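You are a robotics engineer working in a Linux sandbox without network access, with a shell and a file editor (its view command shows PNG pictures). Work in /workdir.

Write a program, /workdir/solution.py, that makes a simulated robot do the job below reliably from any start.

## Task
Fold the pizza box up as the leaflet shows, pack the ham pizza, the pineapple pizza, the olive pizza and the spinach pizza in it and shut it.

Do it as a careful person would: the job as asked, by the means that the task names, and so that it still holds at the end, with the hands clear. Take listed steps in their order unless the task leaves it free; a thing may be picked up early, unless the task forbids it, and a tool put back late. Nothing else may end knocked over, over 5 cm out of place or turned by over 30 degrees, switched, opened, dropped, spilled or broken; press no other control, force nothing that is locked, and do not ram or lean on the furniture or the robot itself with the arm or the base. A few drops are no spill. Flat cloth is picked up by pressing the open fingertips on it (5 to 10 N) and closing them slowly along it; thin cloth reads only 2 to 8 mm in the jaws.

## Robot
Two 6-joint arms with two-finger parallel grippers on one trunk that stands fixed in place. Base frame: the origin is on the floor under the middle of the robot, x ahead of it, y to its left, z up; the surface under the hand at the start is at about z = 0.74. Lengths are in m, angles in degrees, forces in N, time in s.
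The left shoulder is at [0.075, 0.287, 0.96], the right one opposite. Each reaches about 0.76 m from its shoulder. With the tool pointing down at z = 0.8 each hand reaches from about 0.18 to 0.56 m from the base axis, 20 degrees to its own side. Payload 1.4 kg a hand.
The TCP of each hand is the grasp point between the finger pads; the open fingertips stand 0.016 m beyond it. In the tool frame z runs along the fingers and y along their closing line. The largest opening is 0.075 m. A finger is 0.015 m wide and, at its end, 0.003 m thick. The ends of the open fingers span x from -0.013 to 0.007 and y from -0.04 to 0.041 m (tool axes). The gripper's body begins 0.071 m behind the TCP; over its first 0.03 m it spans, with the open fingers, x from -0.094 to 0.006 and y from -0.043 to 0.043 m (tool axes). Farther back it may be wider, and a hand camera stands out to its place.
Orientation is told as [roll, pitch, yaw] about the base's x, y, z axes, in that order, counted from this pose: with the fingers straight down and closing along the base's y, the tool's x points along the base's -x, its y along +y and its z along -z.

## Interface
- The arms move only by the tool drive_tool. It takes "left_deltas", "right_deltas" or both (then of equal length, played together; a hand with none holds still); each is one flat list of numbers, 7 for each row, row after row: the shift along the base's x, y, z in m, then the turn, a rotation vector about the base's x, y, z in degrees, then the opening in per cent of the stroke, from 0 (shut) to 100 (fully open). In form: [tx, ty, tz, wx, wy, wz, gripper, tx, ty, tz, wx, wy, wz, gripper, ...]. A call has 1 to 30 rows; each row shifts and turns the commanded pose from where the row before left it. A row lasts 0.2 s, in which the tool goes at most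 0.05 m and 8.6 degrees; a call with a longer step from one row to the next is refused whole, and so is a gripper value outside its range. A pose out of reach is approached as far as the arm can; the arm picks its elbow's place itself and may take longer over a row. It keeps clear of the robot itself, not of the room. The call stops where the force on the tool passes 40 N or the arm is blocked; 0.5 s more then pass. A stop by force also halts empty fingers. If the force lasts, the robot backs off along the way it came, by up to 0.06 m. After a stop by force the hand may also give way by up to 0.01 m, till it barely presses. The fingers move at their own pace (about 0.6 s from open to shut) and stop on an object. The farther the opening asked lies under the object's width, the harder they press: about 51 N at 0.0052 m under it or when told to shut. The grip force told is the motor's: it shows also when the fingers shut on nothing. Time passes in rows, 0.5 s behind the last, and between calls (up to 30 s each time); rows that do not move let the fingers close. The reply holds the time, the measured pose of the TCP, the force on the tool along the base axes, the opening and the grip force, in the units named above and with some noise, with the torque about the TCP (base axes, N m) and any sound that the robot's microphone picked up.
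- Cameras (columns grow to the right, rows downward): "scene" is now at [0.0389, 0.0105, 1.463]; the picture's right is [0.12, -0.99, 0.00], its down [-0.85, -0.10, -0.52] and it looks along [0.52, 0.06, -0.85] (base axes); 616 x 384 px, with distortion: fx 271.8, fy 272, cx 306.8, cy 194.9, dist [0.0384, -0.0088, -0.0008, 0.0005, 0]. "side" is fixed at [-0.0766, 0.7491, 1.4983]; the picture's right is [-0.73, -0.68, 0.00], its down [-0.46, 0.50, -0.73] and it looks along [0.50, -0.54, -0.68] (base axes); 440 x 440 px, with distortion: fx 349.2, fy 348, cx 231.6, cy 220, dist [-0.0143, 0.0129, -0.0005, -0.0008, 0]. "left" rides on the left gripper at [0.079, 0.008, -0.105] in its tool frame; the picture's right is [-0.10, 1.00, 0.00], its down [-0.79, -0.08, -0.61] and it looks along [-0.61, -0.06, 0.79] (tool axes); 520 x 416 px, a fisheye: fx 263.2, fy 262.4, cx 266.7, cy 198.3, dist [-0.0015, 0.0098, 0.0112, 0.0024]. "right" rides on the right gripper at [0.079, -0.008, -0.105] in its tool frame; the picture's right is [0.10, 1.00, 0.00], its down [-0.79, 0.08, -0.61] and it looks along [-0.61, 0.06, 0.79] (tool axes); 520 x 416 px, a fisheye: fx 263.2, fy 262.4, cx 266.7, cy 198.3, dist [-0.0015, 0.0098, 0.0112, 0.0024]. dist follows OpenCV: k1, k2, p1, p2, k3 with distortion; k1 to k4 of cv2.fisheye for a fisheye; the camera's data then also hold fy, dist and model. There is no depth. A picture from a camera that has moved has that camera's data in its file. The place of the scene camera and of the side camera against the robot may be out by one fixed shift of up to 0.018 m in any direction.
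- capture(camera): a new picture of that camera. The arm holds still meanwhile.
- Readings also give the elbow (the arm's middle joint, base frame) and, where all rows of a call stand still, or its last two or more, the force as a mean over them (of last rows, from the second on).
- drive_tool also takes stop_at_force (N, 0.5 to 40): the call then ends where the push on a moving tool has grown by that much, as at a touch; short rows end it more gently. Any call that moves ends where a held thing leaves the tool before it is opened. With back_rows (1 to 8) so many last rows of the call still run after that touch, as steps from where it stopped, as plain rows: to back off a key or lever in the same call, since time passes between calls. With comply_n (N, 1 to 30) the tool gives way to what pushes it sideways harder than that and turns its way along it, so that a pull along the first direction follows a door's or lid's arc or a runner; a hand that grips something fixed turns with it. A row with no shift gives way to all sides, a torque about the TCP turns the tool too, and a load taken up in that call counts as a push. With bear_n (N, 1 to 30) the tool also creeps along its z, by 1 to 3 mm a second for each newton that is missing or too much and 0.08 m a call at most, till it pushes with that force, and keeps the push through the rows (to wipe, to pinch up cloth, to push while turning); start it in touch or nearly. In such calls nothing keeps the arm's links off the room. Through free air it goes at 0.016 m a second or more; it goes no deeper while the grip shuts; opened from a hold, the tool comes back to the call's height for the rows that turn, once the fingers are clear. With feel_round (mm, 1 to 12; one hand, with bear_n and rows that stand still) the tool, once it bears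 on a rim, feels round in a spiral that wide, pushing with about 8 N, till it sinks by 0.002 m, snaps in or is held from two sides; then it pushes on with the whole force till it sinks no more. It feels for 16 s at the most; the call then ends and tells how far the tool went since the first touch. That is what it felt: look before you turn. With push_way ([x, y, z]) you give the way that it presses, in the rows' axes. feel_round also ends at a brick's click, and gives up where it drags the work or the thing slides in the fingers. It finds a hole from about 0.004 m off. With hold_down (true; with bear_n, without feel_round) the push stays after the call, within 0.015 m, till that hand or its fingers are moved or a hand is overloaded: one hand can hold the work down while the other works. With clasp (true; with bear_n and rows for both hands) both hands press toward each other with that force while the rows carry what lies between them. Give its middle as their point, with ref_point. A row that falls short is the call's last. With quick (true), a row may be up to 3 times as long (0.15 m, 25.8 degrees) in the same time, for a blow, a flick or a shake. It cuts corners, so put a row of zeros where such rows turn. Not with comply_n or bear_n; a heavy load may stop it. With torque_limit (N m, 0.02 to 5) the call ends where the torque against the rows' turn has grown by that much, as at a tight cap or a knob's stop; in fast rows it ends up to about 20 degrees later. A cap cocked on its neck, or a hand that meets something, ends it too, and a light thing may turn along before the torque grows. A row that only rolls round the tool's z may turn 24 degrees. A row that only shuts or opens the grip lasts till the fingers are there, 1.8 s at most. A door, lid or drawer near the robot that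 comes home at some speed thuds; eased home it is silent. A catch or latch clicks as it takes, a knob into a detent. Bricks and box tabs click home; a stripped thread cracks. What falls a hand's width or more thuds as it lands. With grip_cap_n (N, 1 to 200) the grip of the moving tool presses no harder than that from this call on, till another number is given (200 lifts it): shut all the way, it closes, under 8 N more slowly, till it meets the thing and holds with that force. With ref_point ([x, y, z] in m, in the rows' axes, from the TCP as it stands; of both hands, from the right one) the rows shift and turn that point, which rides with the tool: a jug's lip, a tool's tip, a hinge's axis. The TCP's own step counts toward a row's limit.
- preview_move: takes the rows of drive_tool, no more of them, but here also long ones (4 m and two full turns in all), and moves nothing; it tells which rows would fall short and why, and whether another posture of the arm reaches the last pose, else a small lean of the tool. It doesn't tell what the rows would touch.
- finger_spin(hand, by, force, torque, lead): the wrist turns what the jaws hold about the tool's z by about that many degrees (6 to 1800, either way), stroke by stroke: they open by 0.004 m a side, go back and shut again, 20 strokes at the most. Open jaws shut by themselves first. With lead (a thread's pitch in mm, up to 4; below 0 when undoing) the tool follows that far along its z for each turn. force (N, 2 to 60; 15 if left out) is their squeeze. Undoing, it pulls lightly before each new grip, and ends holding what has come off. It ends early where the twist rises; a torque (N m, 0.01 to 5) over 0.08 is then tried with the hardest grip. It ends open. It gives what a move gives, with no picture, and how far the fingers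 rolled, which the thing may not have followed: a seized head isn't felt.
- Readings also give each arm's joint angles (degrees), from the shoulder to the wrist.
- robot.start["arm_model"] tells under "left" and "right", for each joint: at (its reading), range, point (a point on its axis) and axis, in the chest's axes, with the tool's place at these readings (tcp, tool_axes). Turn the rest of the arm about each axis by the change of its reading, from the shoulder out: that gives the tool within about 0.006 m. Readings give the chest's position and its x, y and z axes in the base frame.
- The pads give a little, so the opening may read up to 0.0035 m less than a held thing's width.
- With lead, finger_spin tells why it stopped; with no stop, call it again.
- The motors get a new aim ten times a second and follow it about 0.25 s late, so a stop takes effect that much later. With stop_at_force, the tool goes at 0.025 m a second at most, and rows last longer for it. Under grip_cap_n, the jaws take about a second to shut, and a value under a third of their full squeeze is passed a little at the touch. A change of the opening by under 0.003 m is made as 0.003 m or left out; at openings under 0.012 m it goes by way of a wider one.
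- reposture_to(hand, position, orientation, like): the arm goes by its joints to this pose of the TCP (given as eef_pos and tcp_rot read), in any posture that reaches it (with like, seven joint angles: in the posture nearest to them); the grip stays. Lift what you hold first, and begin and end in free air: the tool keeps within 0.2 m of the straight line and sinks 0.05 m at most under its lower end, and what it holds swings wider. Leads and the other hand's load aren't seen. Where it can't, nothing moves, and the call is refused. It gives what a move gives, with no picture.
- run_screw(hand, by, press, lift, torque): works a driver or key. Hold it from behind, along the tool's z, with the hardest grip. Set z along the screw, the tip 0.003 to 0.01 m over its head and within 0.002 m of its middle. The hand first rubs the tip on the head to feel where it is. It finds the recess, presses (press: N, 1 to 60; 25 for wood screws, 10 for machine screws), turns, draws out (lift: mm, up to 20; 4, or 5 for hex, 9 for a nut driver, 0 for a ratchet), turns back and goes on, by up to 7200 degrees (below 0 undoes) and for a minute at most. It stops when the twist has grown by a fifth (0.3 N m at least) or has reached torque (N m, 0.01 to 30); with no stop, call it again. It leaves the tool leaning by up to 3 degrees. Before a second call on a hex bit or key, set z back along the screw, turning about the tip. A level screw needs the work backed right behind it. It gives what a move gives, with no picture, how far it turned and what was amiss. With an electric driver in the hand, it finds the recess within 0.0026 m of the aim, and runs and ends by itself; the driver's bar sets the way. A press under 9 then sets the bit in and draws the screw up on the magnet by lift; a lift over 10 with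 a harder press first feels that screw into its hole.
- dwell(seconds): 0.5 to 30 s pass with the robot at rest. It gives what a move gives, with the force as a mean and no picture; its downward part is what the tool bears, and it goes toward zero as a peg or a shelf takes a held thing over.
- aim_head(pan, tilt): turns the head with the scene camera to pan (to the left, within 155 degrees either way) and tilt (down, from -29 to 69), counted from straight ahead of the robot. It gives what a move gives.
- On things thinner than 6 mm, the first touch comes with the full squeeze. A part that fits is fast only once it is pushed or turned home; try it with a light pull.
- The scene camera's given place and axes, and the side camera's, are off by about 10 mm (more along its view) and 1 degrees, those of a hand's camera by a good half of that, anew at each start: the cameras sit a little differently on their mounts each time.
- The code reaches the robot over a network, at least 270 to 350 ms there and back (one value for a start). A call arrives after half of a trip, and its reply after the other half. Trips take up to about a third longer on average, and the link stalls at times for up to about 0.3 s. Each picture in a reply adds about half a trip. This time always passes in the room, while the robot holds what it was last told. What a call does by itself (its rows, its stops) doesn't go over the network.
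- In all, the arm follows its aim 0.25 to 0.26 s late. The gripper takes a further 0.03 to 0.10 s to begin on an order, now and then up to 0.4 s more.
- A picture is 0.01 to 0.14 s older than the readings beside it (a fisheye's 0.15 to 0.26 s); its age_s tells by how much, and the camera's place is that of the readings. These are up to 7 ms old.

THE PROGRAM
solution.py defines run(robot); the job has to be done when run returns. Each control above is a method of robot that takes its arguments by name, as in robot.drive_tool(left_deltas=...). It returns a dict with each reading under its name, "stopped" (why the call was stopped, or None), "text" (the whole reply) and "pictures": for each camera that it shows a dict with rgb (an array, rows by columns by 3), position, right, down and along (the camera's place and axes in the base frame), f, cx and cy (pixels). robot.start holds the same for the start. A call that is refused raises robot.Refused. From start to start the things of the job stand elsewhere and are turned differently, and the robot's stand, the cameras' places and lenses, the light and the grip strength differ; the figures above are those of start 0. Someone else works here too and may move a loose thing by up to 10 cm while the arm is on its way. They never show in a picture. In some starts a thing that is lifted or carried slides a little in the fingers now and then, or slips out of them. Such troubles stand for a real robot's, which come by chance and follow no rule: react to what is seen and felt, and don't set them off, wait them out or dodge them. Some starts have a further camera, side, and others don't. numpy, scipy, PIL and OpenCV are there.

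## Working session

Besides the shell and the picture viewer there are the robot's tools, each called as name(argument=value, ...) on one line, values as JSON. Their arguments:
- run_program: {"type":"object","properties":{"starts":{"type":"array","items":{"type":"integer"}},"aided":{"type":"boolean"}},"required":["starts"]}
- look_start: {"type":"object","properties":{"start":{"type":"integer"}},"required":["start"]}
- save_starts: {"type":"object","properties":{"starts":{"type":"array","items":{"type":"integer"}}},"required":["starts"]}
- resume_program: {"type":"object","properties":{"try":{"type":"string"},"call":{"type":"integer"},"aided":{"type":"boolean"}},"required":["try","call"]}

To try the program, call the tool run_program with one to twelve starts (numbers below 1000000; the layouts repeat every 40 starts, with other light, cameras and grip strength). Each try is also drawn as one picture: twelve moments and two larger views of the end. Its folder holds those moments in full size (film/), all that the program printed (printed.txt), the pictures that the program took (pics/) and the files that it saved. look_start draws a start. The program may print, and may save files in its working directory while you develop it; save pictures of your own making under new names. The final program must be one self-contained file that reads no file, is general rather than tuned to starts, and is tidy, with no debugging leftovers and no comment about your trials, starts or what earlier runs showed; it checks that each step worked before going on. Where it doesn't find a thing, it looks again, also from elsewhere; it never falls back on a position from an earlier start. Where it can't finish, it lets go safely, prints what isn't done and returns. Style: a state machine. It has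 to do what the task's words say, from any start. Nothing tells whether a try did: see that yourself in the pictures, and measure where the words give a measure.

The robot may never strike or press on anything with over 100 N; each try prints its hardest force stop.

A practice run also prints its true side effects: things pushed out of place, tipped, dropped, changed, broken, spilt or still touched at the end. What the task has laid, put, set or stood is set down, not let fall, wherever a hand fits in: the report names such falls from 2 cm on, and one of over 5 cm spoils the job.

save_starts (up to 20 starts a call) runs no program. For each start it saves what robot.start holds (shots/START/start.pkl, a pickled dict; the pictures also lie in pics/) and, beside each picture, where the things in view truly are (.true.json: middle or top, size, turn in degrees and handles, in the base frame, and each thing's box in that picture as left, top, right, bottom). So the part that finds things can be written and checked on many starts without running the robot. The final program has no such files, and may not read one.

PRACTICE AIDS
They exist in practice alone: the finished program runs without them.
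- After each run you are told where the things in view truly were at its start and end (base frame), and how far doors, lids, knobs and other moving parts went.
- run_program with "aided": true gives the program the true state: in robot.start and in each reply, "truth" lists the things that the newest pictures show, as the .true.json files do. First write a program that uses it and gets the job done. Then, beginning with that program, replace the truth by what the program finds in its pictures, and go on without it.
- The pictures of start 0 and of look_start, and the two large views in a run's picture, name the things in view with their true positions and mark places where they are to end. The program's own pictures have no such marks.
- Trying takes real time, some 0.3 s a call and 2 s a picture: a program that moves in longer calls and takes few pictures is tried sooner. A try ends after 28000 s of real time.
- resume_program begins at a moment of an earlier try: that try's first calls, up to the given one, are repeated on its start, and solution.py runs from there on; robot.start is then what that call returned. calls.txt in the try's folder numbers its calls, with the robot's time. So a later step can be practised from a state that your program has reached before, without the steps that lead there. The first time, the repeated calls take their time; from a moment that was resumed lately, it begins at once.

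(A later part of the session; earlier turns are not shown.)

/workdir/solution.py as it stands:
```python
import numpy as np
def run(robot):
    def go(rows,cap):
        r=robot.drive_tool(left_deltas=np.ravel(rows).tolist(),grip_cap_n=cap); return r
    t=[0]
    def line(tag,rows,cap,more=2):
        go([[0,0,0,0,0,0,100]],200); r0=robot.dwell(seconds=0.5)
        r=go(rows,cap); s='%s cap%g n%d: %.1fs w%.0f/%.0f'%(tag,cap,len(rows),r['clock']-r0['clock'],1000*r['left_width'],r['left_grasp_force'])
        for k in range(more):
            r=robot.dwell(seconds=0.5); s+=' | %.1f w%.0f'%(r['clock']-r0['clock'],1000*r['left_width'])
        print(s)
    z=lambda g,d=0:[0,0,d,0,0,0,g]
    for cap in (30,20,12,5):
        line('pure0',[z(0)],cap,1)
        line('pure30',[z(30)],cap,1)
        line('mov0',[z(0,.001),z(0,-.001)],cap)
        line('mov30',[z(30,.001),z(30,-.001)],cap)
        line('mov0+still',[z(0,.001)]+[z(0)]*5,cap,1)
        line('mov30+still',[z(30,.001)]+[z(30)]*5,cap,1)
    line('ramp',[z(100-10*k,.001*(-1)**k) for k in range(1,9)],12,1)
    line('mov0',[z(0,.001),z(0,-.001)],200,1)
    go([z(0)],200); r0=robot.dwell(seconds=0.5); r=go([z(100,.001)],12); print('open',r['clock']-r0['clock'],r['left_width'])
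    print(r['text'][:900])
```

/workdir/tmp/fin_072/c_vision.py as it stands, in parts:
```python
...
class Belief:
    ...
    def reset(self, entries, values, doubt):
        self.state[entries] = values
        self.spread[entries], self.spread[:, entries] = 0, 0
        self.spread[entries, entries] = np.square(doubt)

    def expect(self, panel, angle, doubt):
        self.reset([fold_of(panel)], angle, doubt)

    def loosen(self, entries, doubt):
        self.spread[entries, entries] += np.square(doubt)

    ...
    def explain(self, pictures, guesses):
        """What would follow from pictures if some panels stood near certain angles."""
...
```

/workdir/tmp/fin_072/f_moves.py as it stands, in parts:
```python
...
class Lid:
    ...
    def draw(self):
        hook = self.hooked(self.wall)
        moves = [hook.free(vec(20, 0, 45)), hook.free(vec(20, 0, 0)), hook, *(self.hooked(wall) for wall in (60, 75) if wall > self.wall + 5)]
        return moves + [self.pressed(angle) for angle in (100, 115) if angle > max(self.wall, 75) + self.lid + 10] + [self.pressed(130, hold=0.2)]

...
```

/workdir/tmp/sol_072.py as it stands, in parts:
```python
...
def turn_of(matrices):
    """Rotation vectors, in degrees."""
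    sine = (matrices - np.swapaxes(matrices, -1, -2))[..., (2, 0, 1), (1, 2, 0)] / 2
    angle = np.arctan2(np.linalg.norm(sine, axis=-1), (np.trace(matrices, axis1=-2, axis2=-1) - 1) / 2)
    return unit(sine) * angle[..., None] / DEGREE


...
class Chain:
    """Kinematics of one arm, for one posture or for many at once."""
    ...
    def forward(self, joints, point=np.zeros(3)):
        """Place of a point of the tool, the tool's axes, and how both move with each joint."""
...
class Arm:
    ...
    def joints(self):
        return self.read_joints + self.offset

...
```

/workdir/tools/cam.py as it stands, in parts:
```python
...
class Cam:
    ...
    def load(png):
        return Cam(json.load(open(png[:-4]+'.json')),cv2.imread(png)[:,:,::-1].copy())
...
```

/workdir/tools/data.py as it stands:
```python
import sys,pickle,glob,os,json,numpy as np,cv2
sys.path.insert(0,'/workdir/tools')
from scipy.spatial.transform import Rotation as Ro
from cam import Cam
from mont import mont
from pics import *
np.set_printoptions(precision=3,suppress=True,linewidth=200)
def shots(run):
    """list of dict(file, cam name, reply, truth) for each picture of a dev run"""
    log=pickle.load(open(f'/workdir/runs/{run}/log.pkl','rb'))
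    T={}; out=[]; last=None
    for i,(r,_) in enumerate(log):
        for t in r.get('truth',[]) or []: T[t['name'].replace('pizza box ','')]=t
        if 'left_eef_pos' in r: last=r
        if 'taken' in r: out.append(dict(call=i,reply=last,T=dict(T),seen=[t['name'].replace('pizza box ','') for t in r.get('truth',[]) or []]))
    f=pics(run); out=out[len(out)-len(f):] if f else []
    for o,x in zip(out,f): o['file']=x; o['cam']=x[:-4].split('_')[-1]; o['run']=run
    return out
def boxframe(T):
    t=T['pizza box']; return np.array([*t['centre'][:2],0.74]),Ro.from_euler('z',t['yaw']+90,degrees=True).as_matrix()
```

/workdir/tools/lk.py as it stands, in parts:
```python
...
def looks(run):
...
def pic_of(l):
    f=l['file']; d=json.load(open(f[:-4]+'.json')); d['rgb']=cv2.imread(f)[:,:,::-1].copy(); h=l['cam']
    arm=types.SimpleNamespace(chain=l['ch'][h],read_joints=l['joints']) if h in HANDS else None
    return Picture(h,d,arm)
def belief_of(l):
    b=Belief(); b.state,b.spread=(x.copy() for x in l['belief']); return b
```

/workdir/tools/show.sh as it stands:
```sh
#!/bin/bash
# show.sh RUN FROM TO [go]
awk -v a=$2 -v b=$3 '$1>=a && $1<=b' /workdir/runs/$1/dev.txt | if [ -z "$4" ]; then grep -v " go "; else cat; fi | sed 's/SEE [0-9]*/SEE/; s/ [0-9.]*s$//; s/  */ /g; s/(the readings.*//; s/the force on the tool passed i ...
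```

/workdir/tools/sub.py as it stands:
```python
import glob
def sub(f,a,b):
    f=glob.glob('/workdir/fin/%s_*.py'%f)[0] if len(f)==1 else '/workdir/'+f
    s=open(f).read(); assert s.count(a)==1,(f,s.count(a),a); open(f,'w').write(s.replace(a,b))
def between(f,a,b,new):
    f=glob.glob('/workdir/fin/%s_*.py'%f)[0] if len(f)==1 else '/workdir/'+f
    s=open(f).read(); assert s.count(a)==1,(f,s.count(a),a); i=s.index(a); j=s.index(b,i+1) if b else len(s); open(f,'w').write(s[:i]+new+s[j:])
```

run_program(starts=[0], aided=true)

```text
start 0: the program ran to its end; ended at 246 s after 115 calls; force stops 0; side effects: none; picture: runs/073_start0/film.png
truly, at the start (base frame, m): pizza box middle [0.373, 0.142, 0.741], turned -92.0 degrees; ham pizza middle [0.41, -0.065, 0.759], turned 70.0 degrees; pizza box inside top [0.374, 0.142, 0.743], turned -92.0 degrees; pineapple pizza middle [0.379, -0.15, 0.759], turned 140.0 degrees; olive pizza middle [0.494, -0.096, 0.759], turned -150.0 degrees; spinach pizza middle [0.463, -0.181, 0.759], turned -80.0 degrees; small beech board middle [0.437, -0.123, 0.745], turned 70.0 degrees; pizza box right front ear middle [0.254, 0.028, 0.741], turned to -0.0 degrees (shut 90.0, open 0.0); pizza box front wall middle [0.26, 0.146, 0.741], turned to -0.0 degrees (shut 90.0, open 0.0); pizza box wall top middle [0.232, 0.147, 0.741], turned to -0.0 degrees (shut 90.0, open 0.0); pizza box inner wall middle [0.205, 0.148, 0.741], turned to 0.0 degrees (shut 90.0, open 0.0); pizza box right side middle [0.369, 0.024, 0.741], turned to 0.0 degrees (shut 90.0, open 0.0); pizza box left front ear middle [0.262, 0.264, 0.741], turned to -0.0 degrees (shut 90.0, open 0.0); pizza box left side middle [0.376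, 0.261, 0.741], turned to 0.0 degrees (shut 90.0, open 0.0); napkin middle [0.536, -0.398, 0.759], its own corners [[0.519, -0.476, 0.741], [0.457, -0.378, 0.741], [0.627, -0.301, 0.741], [0.66, -0.479, 0.741]], 32% lying open; pizza box right back ear middle [0.482, 0.021, 0.741], turned to 0.0 degrees (shut 90.0, open 0.0)
truly, at the end (base frame, m): pizza box middle [0.373, 0.142, 0.741], turned -92.0 degrees; ham pizza middle [0.41, -0.065, 0.759], turned 70.0 degrees; pizza box inside top [0.374, 0.142, 0.743], turned -92.0 degrees; pineapple pizza middle [0.379, -0.15, 0.759], turned 140.0 degrees; olive pizza middle [0.494, -0.096, 0.759], turned -150.0 degrees; spinach pizza middle [0.463, -0.181, 0.759], turned -80.0 degrees; small beech board middle [0.437, -0.123, 0.745], turned 70.0 degrees; pizza box right front ear middle [0.254, 0.028, 0.741], turned to -0.0 degrees (shut 90.0, open 0.0); pizza box front wall middle [0.26, 0.146, 0.741], turned to -0.0 degrees (shut 90.0, open 0.0); pizza box wall top middle [0.232, 0.147, 0.741], turned to -0.0 degrees (shut 90.0, open 0.0); pizza box inner wall middle [0.205, 0.148, 0.741], turned to 0.0 degrees (shut 90.0, open 0.0); pizza box right side middle [0.369, 0.024, 0.741], turned to 0.0 degrees (shut 90.0, open 0.0); pizza box left front ear middle [0.262, 0.264, 0.741], turned to -0.0 degrees (shut 90.0, open 0.0); napkin middle [0.536, -0.398, 0.759], its own corners [[0.519, -0.476, 0.741], [0.457, -0.378, 0.741], [0.627, -0.301, 0.741], [0.66, -0.479, 0.741]], 32% lying open; pizza box right back ear middle [0.482, 0.021, 0.741], turned to 0.0 degrees (shut 90.0, open 0.0); pizza box left side middle [0.376, 0.261, 0.741], turned to 0.0 degrees (shut 90.0, open 0.0)
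truly, parts that move: pizza box right front ear turns from 90 (shut) to 0 (open) degrees: -0 at the start, -0 to -0 on the way, -0 at the end; pizza box front wall turns from 90 (shut) to 0 (open) degrees: -0 at the start, -0 to -0 on the way, -0 at the end; pizza box wall top turns from 90 (shut) to 0 (open) degrees: -0 at the start, -0 to -0 on the way, -0 at the end; pizza box inner wall turns from 90 (shut) to 0 (open) degrees: 0 at the start, 0 to 0 on the way, 0 at the end; pizza box right side turns from 90 (shut) to 0 (open) degrees: 0 at the start, 0 to 0 on the way, 0 at the end; pizza box left front ear turns from 90 (shut) to 0 (open) degrees: -0 at the start, -0 to -0 on the way, -0 at the end; pizza box left side turns from 90 (shut) to 0 (open) degrees: 0 at the start, 0 to 0 on the way, 0 at the end; pizza box right back ear turns from 90 (shut) to 0 (open) degrees: 0 at the start, 0 to 0 on the way, 0 at the end
pure0 cap30 n1: 3.5s w0/16 | 4.9 w0
pure30 cap30 n1: 2.9s w22/0 | 4.3 w22
mov0 cap30 n2: 3.7s w0/23 | 5.1 w0 | 6.5 w0
mov30 cap30 n2: 3.1s w22/0 | 4.5 w22 | 5.8 w22
mov0+still cap30 n6: 4.5s w0/29 | 5.9 w0
mov30+still cap30 n6: 3.7s w23/0 | 5.0 w23
pure0 cap20 n1: 4.5s w0/0 | 5.9 w0
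pure30 cap20 n1: 3.6s w23/0 | 4.9 w23
mov0 cap20 n2: 4.7s w0/0 | 6.1 w0 | 7.5 w0
mov30 cap20 n2: 3.7s w23/0 | 5.1 w23 | 6.4 w23
mov0+still cap20 n6: 5.5s w0/4 | 6.9 w0
mov30+still cap20 n6: 4.5s w23/0 | 5.9 w23
pure0 cap12 n1: 5.5s w1/0 | 6.9 w1
pure30 cap12 n1: 4.3s w24/0 | 5.6 w21
mov0 cap12 n2: 5.6s w0/0 | 7.0 w0 | 8.4 w0
mov30 cap12 n2: 4.5s w24/0 | 5.9 w24 | 7.3 w24
mov0+still cap12 n6: 6.5s w0/0 | 7.9 w0
mov30+still cap12 n6: 5.3s w24/0 | 6.7 w24
pure0 cap5 n1: 5.5s w0/0 | 6.9 w0
pure30 cap5 n1: 4.5s w21/0 | 5.9 w21
mov0 cap5 n2: 5.8s w0/0 | 7.2 w0 | 8.6 w0
mov30 cap5 n2: 4.7s w23/0 | 6.1 w23 | 7.5 w23
mov0+still cap5 n6: 6.6s w0/0 | 7.9 w0
mov30+still cap5 n6: 5.3s w21/0 | 6.8 w21
ramp cap12 n8: 4.8s w15/0 | 6.2 w15
mov0 cap200 n2: 1.7s w0/37 | 3.1 w0
open 1.9000000000000057 0.0749
clock: 246.0
left_eef_pos: [0.2574, 0.0867, 1.0123]
left_tcp_rot: [-0.6, 0.0, -0.7]
left_wrist_force: [-2.3, 1.5, -1.7]
left_moment: [-0.05, -0.02, 0.01]
left_width: 0.0749
left_grasp_force: 0.1
left_joint angles: [41.3, 11.1, 0.0, 85.0, 83.5, 89.6, 40.6]
left_elbow: [0.1129, 0.253, 1.2189]
right_eef_pos: [0.3362, -0.2052, 0.9512]
right_tcp_rot: [0.7, -0.1, 0.2]
right_wrist_force: [0.3, 0.7, -1.1]
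right_moment: [-0.03, 0.0, -0.01]
right_width: 0.0749
right_grasp_force: 0.0
right_joint angles: [16.2, 13.5, 0.0, 95.9, 70.2, 89.3, 16.0]
right_elbow: [0.1388, -0.277, 1.217]
left joints allow a turn about the tool's z of: [170.0, -70.0]
chest position: [-0.0, -0.0002, 0.96]
chest axes: [[1.0, 0.0, 0.0], [0.0, 1.0, 0.0], [0.0, 0.0, 1.0]]
head pan, tilt: [7.0, 58.6]
```

```bash
cd /workdir && cp tmp/sol_072.py solution.py; cat tools/plan.py | head -30; python3 - <<'E'
import sys,pickle,glob,numpy as np
sys.path.insert(0,'tools')
from plan import *
np.set_printoptions(precision=1,suppress=True,linewidth=200)
allj=[]
for d in sorted(glob.glob('runs/072_start*')):
    st,_=pickle.load(open(d+'/looks.pkl','rb')); J=pickle.load(open(d+'/joints.pkl','rb'))
    for j in J:
        ch=Chain(st['arm_model'][j['h']],np.array(st['chest position']))
        if np.linalg.norm(j['push'])>12:
            a,b=ch.forward(j['sent']),ch.forward(j['read']); allj.append((np.linalg.norm(a[0]-b[0]),np.linalg.norm(turn_of(a[1]@b[1].T)),d[14:],j['n'],np.linalg.norm(j['push']),j['sent']-j['read'],j['read']))
allj.sort(key=lambda r:-r[0])
for r in allj[:14]: print('%.0f %.0f %s %d F%.0f'%r[:5],*r[5:])
E
```

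```text
from vis import *
import time
LAY=pickle.load(open('tmp/layouts.pkl','rb'))
class P(Job):
    def carry(s,placing,grip):
        s.belief.state[BOX]=placing; s.txt+=' >%d,%d,%d'%tuple(placing)
    def arrange(s,ways,later=(),name=''):
        w=Job.arrange(s,ways,later); s.txt+=' %s%d:%d'%(name,[w is x for x in ways].index(True),s.room(w.needs())[0]); return w
def make(s,k=0):
    st=pickle.load(open(f'shots/{s}/start.pkl','rb')); j=P(types.SimpleNamespace(start=st)); j.txt=''; l=LAY[s]
    j.belief.state[BOX]=l['box']; lf=l['leaflet'] if l['sure'] else vec(560,380,0)
    for h in HANDS: j.belief.state[OFFSET[h]]=k*vec(0,-.65,.8,-1,0,0)
    import vis
    vis.find_board=lambda p:(l["board"],1); vis.find_leaflet=lambda p:(lf,1)
    j.place_things(Picture('scene',st['pictures']['scene'])); return j
def sim(s,k):
    j=make(s,k); E=lambda n,a:j.belief.expect(n,a,1)
    j.arrange(side_walls(LEFT),name='ls'); E('left side',88)
    j.arrange(side_walls(RIGHT),[[Ear(x,BACK)] for x in (LEFT,RIGHT)],'rs'); E('right side',88)
    ears=[Ear(RIGHT,BACK),Ear(LEFT,BACK),Ear(RIGHT,FRONT),Ear(LEFT,FRONT)]; steps=[[e] for e in ears]+[inner_walls(),hooks()]
    for i,e in enumerate(ears): j.arrange([e],steps[i+1:i+3],''.join(w[0] for w in e.panel.split())); E(e.panel,90)
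    j.arrange(inner_walls(),[hooks(),[FrontWall()]],'iw'); E('inner wall',90); j.arrange(hooks(),[[FrontWall()]],'hk'); E('front wall',33)
    j.arrange([FrontWall()],name='fw'); E('front wall',89); E('wall top',88)
    steps=[wings(LEFT),wings(RIGHT),lid_flaps()]
    for i,f in enumerate(steps): j.arrange(f,steps[i+1:],['lw','rw','fl'][i]); E(f[0].panel,88)
    j.arrange([BackWall()],[slots(*SLOT_PLACES[0]),slots(*SLOT_PLACES[-1])],'bw'); E('back wall',39)
    for p in SLOT_PLACES: j.arrange(slots(*p),[slots(*SLOT_PLACES[-1])],'p')
    j.arrange([Lid(x,39,0) for x in (-12,-25)],name='lid')
    print(s,LAY[s]['box'].round(),j.txt,flush=True)
if __name__=='__main__':
154 20 13 441 F16 [ 1.  12.2 -0.9  7.8  8.1 -1.1] [38.7 88.4 15.5 50.9 73.3 59.6]
128 23 18 757 F23 [-1.7  7.3  4.6  6.6 15.5 -4.6] [ 33.3  44.3 104.9   8.5  56.1  13.4]
128 23 18 773 F23 [-1.9  6.9  4.6  7.1 15.6 -4.9] [ 31.2  44.  106.1   7.2  55.8  14.1]
126 21 30 966 F23 [-1.6  5.9  5.5  9.3  6.1 -3.9] [19.9 44.8 98.7 10.7 73.5 41.7]
125 23 18 789 F23 [-1.8  6.6  4.6  7.5 15.4 -4.7] [ 28.7  43.1 108.2   5.6  56.3  14.5]
124 21 18 732 F23 [-1.8  7.6  4.9  7.3  8.3 -1.8] [ 39.8  42.8 103.7  10.8  67.3  14.4]
124 22 18 744 F23 [-1.4  7.2  4.2  5.9 15.9 -4.1] [ 33.   45.9 104.3   7.1  51.1  14.9]
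124 22 37 826 F23 [-1.6  7.   4.3  7.2 14.2 -4.4] [ 31.9  45.3 105.3   4.2  51.9  16.4]
123 22 37 814 F23 [-1.7  7.   4.2  7.  14.2 -4.6] [ 31.8  45.8 104.6   4.6  51.5  16.4]
123 22 37 790 F23 [-1.5  7.1  4.1  7.  14.5 -4.4] [ 31.8  45.8 104.4   4.8  51.4  16.6]
123 22 37 838 F23 [-1.7  7.1  3.8  7.5 14.2 -4.4] [ 31.8  45.4 105.3   4.   51.5  16. ]
122 21 37 802 F23 [-1.6  7.   4.3  6.7 13.9 -4.4] [ 31.8  45.8 104.3   5.5  52.2  16.3]
122 21 37 778 F23 [-1.5  7.1  4.2  6.7 13.8 -4.4] [ 31.9  45.6 104.6   5.   52.3  16.5]
120 14 26 544 F16 [ 1.2  9.8  2.8 -1.5  9.  -1. ] [34.2 74.8 43.2 51.4 63.8 37.9]
```

```bash
cd /workdir && tools/show.sh 072_start18 846 868 | cut -c1-100;echo; tools/show.sh 072_start5 790 875 | grep -v "CHECK" | awk 'NR%1==0' | grep -v "e\[.*F\[.* -[0-9]\] w7[0-9]/0 | $" | cut -c1-100
```

```text
850 SEE left flap sh 0.85 0.96 a=1 err [ 7.4 -2.5 -1. ] lfe-5 rfe-13 fw-7 iw-4
852 do L[298 -9 18] e[-2 -3 -5] F[-11 4 2] w73/0 | 
853 do L[301 -7 16] e[2 -1 8] F[-1 1 0] w73/0 | 
854 do L[316 -6 2] e[1 1 3] F[-8 4 2] w67/0 | 
855 do L[312 -7 0] e[-3 0 -2] F[2 -2 -11] w67/0 | 
855 LEVEL 2.4 0.83
856 do L[296 -6 -1] e[-2 0 -4] F[-7 0 -12] w46/0 | 190 163 -10 flap=14
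857 do L[309 -8 98] e[8 -2 8] F[14 -3 1] w74/0 | 188 163 -10 
863 SEE left flap sh 0.87 0.96 a=9 err [ 7.8 -1.9 -1.1] ls+3 lfe-5 rfe-13 lbe+3 fw-6 iw-5 flap-4
865 do L[297 -9 28] e[1 -3 -1] F[-2 1 -3] w74/0 | 
866 do L[299 -8 12] e[3 -2 4] F[-3 2 -2] w74/0 | 
867 do L[292 -9 1] e[1 -2 -2] F[-10 3 -11] w74/0 | 
868 !! stopped in row 19 (left hand): the arm was blocked (hand on something outside); the comman
868 SETBACK

795 SEE left right wing sh 0.99 1.00 a=94 err [2.9 2.2 1.3] rs+4 lfe-5 fw-3 wt+11 iw-6
796 ARRANGE Flap flap 2 room 22
802 SEE left flap sh 0.91 0.98 a=4 err [1.2 3.1 1.3] lfe-5 lbe+4 wt+8 iw-7 flap+4
806 do L[313 9 2] e[4 -1 3] F[-8 4 1] w67/0 | 
807 do L[311 8 0] e[2 -2 -3] F[-7 3 -12] w67/0 | 
808 do L[311 8 -1] e[2 -1 -3] F[5 -3 -17] w67/0 | 
809 do L[311 8 -1] e[2 -2 -3] F[-7 4 -13] w67/0 | 
810 do L[311 8 -1] e[1 -2 -3] F[5 -4 -17] w67/0 | 
811 do L[311 8 -1] e[2 -2 -3] F[-6 3 -15] w67/0 | 
811 LEVEL 2.6 0.34
812 do L[297 7 0] e[4 -2 -3] F[-5 2 -13] w35/0 | 198 154 22 flap=12
813 do L[304 6 89] e[11 -5 -1] F[0 1 3] w73/0 | 198 152 22 
819 SEE left flap sh 0.93 0.96 a=11 err [1.6 2.6 1.1] ls+4 lfe-5 lbe+5 wt+9 iw-7
824 do L[294 6 -1] e[0 0 -4] F[-7 -2 -17] w40/6 | 189 149 22 flap=52
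825 do L[308 4 91] e[9 -7 1] F[0 0 2] w73/0 | 184 148 21 flap=24
831 SEE left flap sh 0.92 0.95 a=23 err [2.2 1.7 1.7] ls+4 lfe-5 lbe+6 wt+8 iw-7
835 do L[275 13 1] e[-6 3 -2] F[-5 1 -10] w73/0 | 
836 do L[293 10 -1] e[-4 2 -4] F[-3 -1 -19] w40/0 | 168 143 21 flap=60
837 do L[305 8 91] e[8 -6 1] F[1 2 2] w73/0 | flap=28
843 SEE left flap sh 0.89 0.91 a=28 err [2.9 1.4 1.7] ls+5 lfe-5 lbe+6 fw+4 wt+8 iw-10
847 do L[272 12 1] e[-7 3 -2] F[-5 1 -10] w73/0 | 
848 do L[290 10 1] e[1 1 -2] F[-6 0 -11] w46/2 | 158 138 20 flap=44
849 do L[301 14 1] e[-2 0 -2] F[-6 0 -12] w35/14 | 145 134 19 rw=94 flap=52
852 do L[303 12 3] e[0 -2 0] F[-1 -3 -21] w33/15 | flap=64
853 do L[310 8 94] e[8 -5 4] F[2 -1 4] w74/0 | rw=87 flap=36
859 SEE left flap sh 0.85 0.88 a=36 err [1.7 0.4 1.4] ls+6 lfe-5 lbe+6 fw+5 wt+9 iw-11 rw+3
864 do L[286 10 1] e[4 2 -2] F[-6 0 -12] w47/5 | 140 132 19 flap=55
865 do L[291 10 2] e[9 3 -1] F[-9 -2 -12] w36/6 | flap=74
868 do L[289 12 8] e[9 4 5] F[0 -1 -13] w3/17 | 142 132 19 flap=136
869 do L[291 2 92] e[10 -8 2] F[1 0 2] w73/0 | 142 130 19 flap=76
875 SEE left flap sh 0.81 0.98 a=76 err [2.2 1.2 1.1] ls+5 lfe-5 lbe+6 fw+7 wt+10 iw-15
875 == LID_EDGES 1914s [142 130 19] lw=100 rw=87 flap=76
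```

```bash
cd /workdir && cat tools/lk.py; ls runs/072_start0/pics | awk -F_ '$1>=474 && $1<=492'; ls runs/072_start0/pics | head -3
```

```text
import sys; sys.path.insert(0,'/workdir/tools')
from vis import *
np.set_printoptions(precision=1,suppress=True,linewidth=200)
def looks(run):
    st,L=pickle.load(open(f'/workdir/runs/{run}/looks.pkl','rb'))
    ch={h:Chain(st['arm_model'][h],np.array(st['chest position'])) for h in HANDS}
    files=[f for f in sorted(glob.glob(f'/workdir/runs/{run}/pics/*.png')) if not os.path.basename(f).startswith('000')]
    caps=[int(l.split()[0]) for l in open(f'/workdir/runs/{run}/calls.txt') if 'capture' in l]
    F=dict(zip(caps[::-1],files[::-1]))
    for l in L:
        l['run']=run
        for p in l['pics']: p['file']=F.get(p['n']); p['ch']=ch
    return L
def pic_of(l):
    f=l['file']; d=json.load(open(f[:-4]+'.json')); d['rgb']=cv2.imread(f)[:,:,::-1].copy(); h=l['cam']
    arm=types.SimpleNamespace(chain=l['ch'][h],read_joints=l['joints']) if h in HANDS else None
    return Picture(h,d,arm)
def belief_of(l):
    b=Belief(); b.state,b.spread=(x.copy() for x in l['belief']); return b
477_left.json
477_left.png
480_left.json
480_left.png
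489_left.json
489_left.png
492_left.json
492_left.png
000_left.json
000_left.png
000_right.json
```

```bash
cd /workdir && cat > tools/lm.py <<'E'
"""Montage of the pictures of looks: lm.py out RUN:N ..."""
from lk import *
ims=[]
for a in sys.argv[2:]:
    r,n=a.split(':'); l=[l for l in looks(r) if l['n']==int(n)][0]
    ims+=[cv2.resize(cv2.imread(p['file']),(520,416)) for p in l['pics']]
while len(ims)%2: ims.append(ims[0]*0)
cv2.imwrite(sys.argv[1],np.vstack([np.hstack(ims[i:i+2]) for i in range(0,len(ims),2)]))
E
python3 tools/lm.py tmp/m.png 072_start0:478 072_start21:596
```

```text
(no output)
```

View /workdir/tmp/m.png

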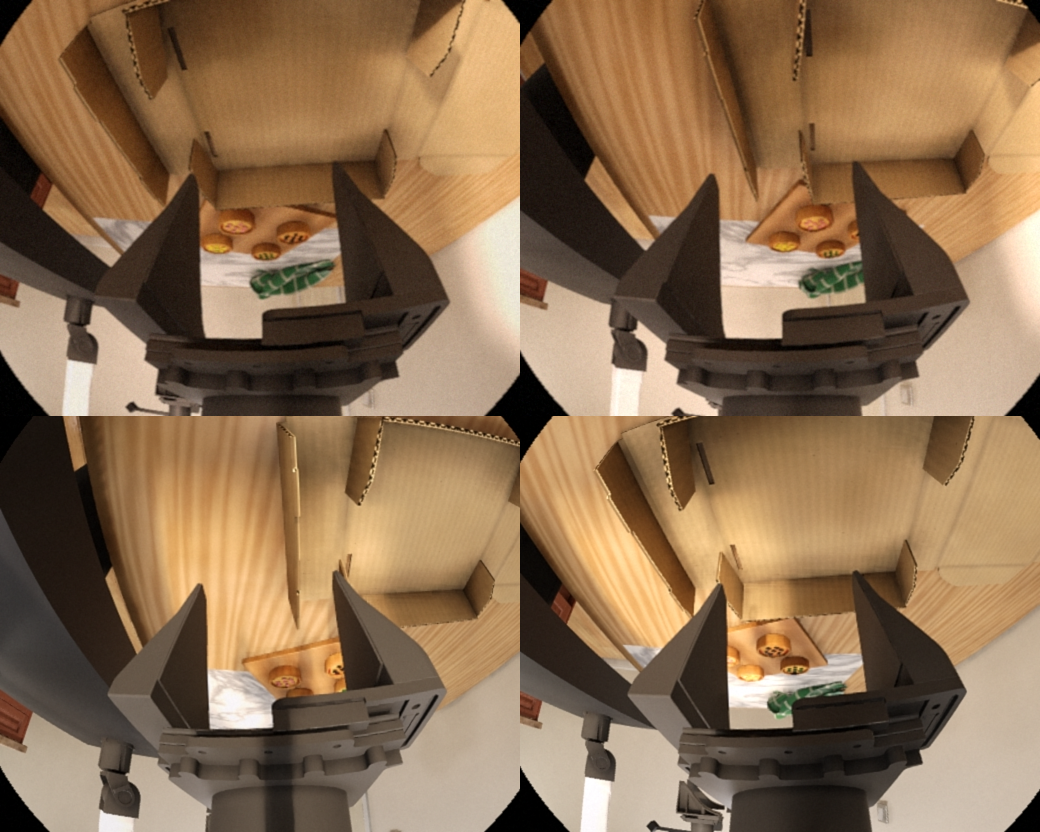

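```bash
cd /workdir && cat tools/vis.py | head -40; cat > tools/t20.py <<'E'
from lk import *
out=[]
for s in (0,2,5,7,9,18,21,33,37):
    L=[l for l in looks(f'072_start{s}') if l['panel']=='front wall']
    row=[]
    for l in L[:5]:
        pics=[pic_of(p) for p in l['pics']]; tr=l['truth']; r=[]
        for d in (1,5):
            b=belief_of(l); b.reset(FOLDS,tr[3:],1.); b.expect('front wall',tr[9],6); b.expect('inner wall',tr[11],d); b.loosen(BOX,(4,4,1.3))
            f=b.explain(pics,{}); r.append('%+d%+d%+d'%tuple(np.round(f.state[9:12]-tr[9:12])))
        row.append('%d:%s/%s'%(tr[9],*r))
    print(s,'  '.join(row),flush=True)
E
python3 tools/t20.py
```

```text
import sys; sys.path.insert(0,'/workdir/tools')
from data import *
import types
for f in sorted(glob.glob('/workdir/fin/[a-h]_*.py')): exec(compile(open(f).read(),f,'exec'))
TN={'left lid wing':'left wing','right lid wing':'right wing','lid flap':'flap'}
def truth_state(T):
    t=T['pizza box']; T={TN.get(k,k):v for k,v in T.items()}
    return np.r_[1000*np.array(t['centre'][:2]),(t['yaw']+90+180)%360-180,[T[n]['now'] if n in T else 0 for n in NAMES[1:]]]
def chains(run):
    st=pickle.load(open(f'/workdir/runs/{run}/log.pkl','rb'))[0][0]
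    return {h:Chain(st['arm_model'][h],np.array(st['chest position'])) for h in HANDS}
def picture(s,ch):
    d=json.load(open(s['file'][:-4]+'.json')); d['rgb']=cv2.imread(s['file'])[:,:,::-1].copy(); h=s['cam']; arm=None
    if h in HANDS:
        r=s['reply']; tool=Rotation.from_euler('xyz',r[h+'_tcp_rot'],degrees=True).as_matrix()@DOWN
        arm=types.SimpleNamespace(chain=ch[h],read_joints=ch[h].inverse(1000*np.array(r[h+'_eef_pos']),tool,np.array(r[h+'_joint angles'])[JOINTS])[0])
    return Picture(h,d,arm)
def draw(b,pic,state,scale=1.5,gamma=1):
    m=b.measure(pic,state,8); o,A=b.frame(state); t,s,_,_=BLANK.pose(o,A,state[FOLDS]); P,ac,seen,wood,faint=BLANK.marks(t,s,pic.eye)
    im=(pic.rgb[:,:,::-1]*(0.7+0.3*pic.clear[...,None])).astype(np.uint8); im=cv2.resize(im,None,fx=scale,fy=scale,interpolation=cv2.INTER_CUBIC)
    uv=(pic.project(P)+0.5)*scale-0.5
    for i in range(len(P)):
        for k in range(0,8,3):
            if seen[i,k]: cv2.circle(im,tuple(np.int32(np.clip(uv[i,k],-1e3,1e4)*4)),3,(255,0,0) if wood[i] else (0,160,0) if faint[i] else (255,0,255),-1,cv2.LINE_AA,2)
    return im
0 0:+13+0+0/+15+0-2  0:-3+0+0/-3+1-1  0:-2+0-1/-1+1-1  0:-1+0-1/-2+0-2  0:+0+0+0/+1+0+0
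2 0:+12+0+1/+12+0+6  0:-3+1+0/-2+1+1  0:-2+0+0/-2+1+1  13:+9+1+1/+5+0+4  26:+2+1+1/+6+0-1
5 0:+13+0+0/+11+0+2  14:+10+0+0/+9+0+1  26:+5+0+0/+10+0-1  26:+4+0+0/+0+0+4  89:-1+1+1/+7+0+4
7 0:+0+0+0/+0+0+0  0:+20+0+0/+16+0-2  0:-1+0+0/-4+0-14  0:+19+1+1/+20+0-1  0:+0+1+1/+13+0+7
9 0:+0+0+0/+1+0-1  7:+1+1+1/+7+0-1  22:+2+0+0/-1+0-1  22:+3+0+0/+0+0-6  33:+3+1+1/+3+0+5
18 0:-2+1+0/+12+0+1  11:+3+1+1/-2+0+4  30:+4+0+0/+7+0+2  29:+4-1-1/+6+0-5  29:+3+0+0/+0+0+4
21 0:-1+0+0/+1+0-2  0:+5+1+2/+1+0+9  9:-9+0+0/-11+0-7  28:-10-1-1/-10+0-1  28:-5+0+0/-10+0-9
33 0:+2+0+0/+7+0+2  8:-3+0+0/-4+0-1  28:+0-1-1/+3+0-5  28:-1+0+0/+1+0+0  53:-3+0+0/+4+0-2
37 0:-4+0+0/-3+0+1  0:-1+0+0/-1+0+0  0:+1+1+0/+0+0-11  7:-7+0+0/-9+0-6  25:+0+0+0/+7+0+4
```

```bash
cd /workdir && python3 - <<'E'
import sys; sys.path.insert(0,'tools')
from sub import *
sub('tools/lk.py',"sorted(glob.glob(f'/workdir/runs/{run}/pics/*.png'))","sorted(glob.glob(f'/workdir/runs/{run}/pics/*.png'),key=lambda f:int(os.path.basename(f).split('_')[0]))")
E
for s in 0 21; do grep -c capture runs/072_start$s/calls.txt; ls runs/072_start$s/pics/*.png | grep -vc "/000"; done
cat > tools/t21.py <<'E'
from lk import *
ims=[]
for a in sys.argv[1:]:
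    r,n=a.split(':'); l=[l for l in looks(r) if l['n']==int(n)][0]; pics=[pic_of(p) for p in l['pics']]; tr=l['truth']; print([p['file'][-12:] for p in l['pics']])
    b=belief_of(l); b.reset(FOLDS,tr[3:],.1); b.loosen(BOX,(4,4,1.3)); f=b.explain(pics,{}); print(f.state[:3]-tr[:3],f.found.round(1),f.sought.round(1))
    for p in pics: ims.append(draw(b,p,f.state,2.2)[:520,60:760])
cv2.imwrite('tmp/m.png',np.vstack([np.hstack(ims[i:i+2]) for i in range(0,len(ims),2)]))
E
python3 tools/t21.py 072_start0:478 072_start5:$(python3 - <<'E'
import pickle
print([l['n'] for l in pickle.load(open('/workdir/runs/072_start5/looks.pkl','rb'))[1] if l['panel']=='front wall'][0])
E
)
```

```text
141
141
162
162
['530_left.png', '533_left.png']
[ 0.1 12.4  0.8] [ 3.   0.  15.8  6.2  7.5  4.7 13.5  5.   9.  21.2  7.5 10.   0.  17.7  0. ] [ 4.   0.  17.7  8.5 11.   7.2 13.5 12.5 14.  29.7  7.5 10.   0.  17.7  0. ]
['543_left.png', '546_left.png']
[0.7 9.9 0.8] [ 3.7  4.  15.   5.  10.   8.2 12.8  6.  12.4 21.5  7.  10.   0.  17.6  0. ] [ 4.   7.  17.9 11.  11.8  9.9 13.4 14.  14.  31.8  7.  10.   1.  17.6  1.1]
```

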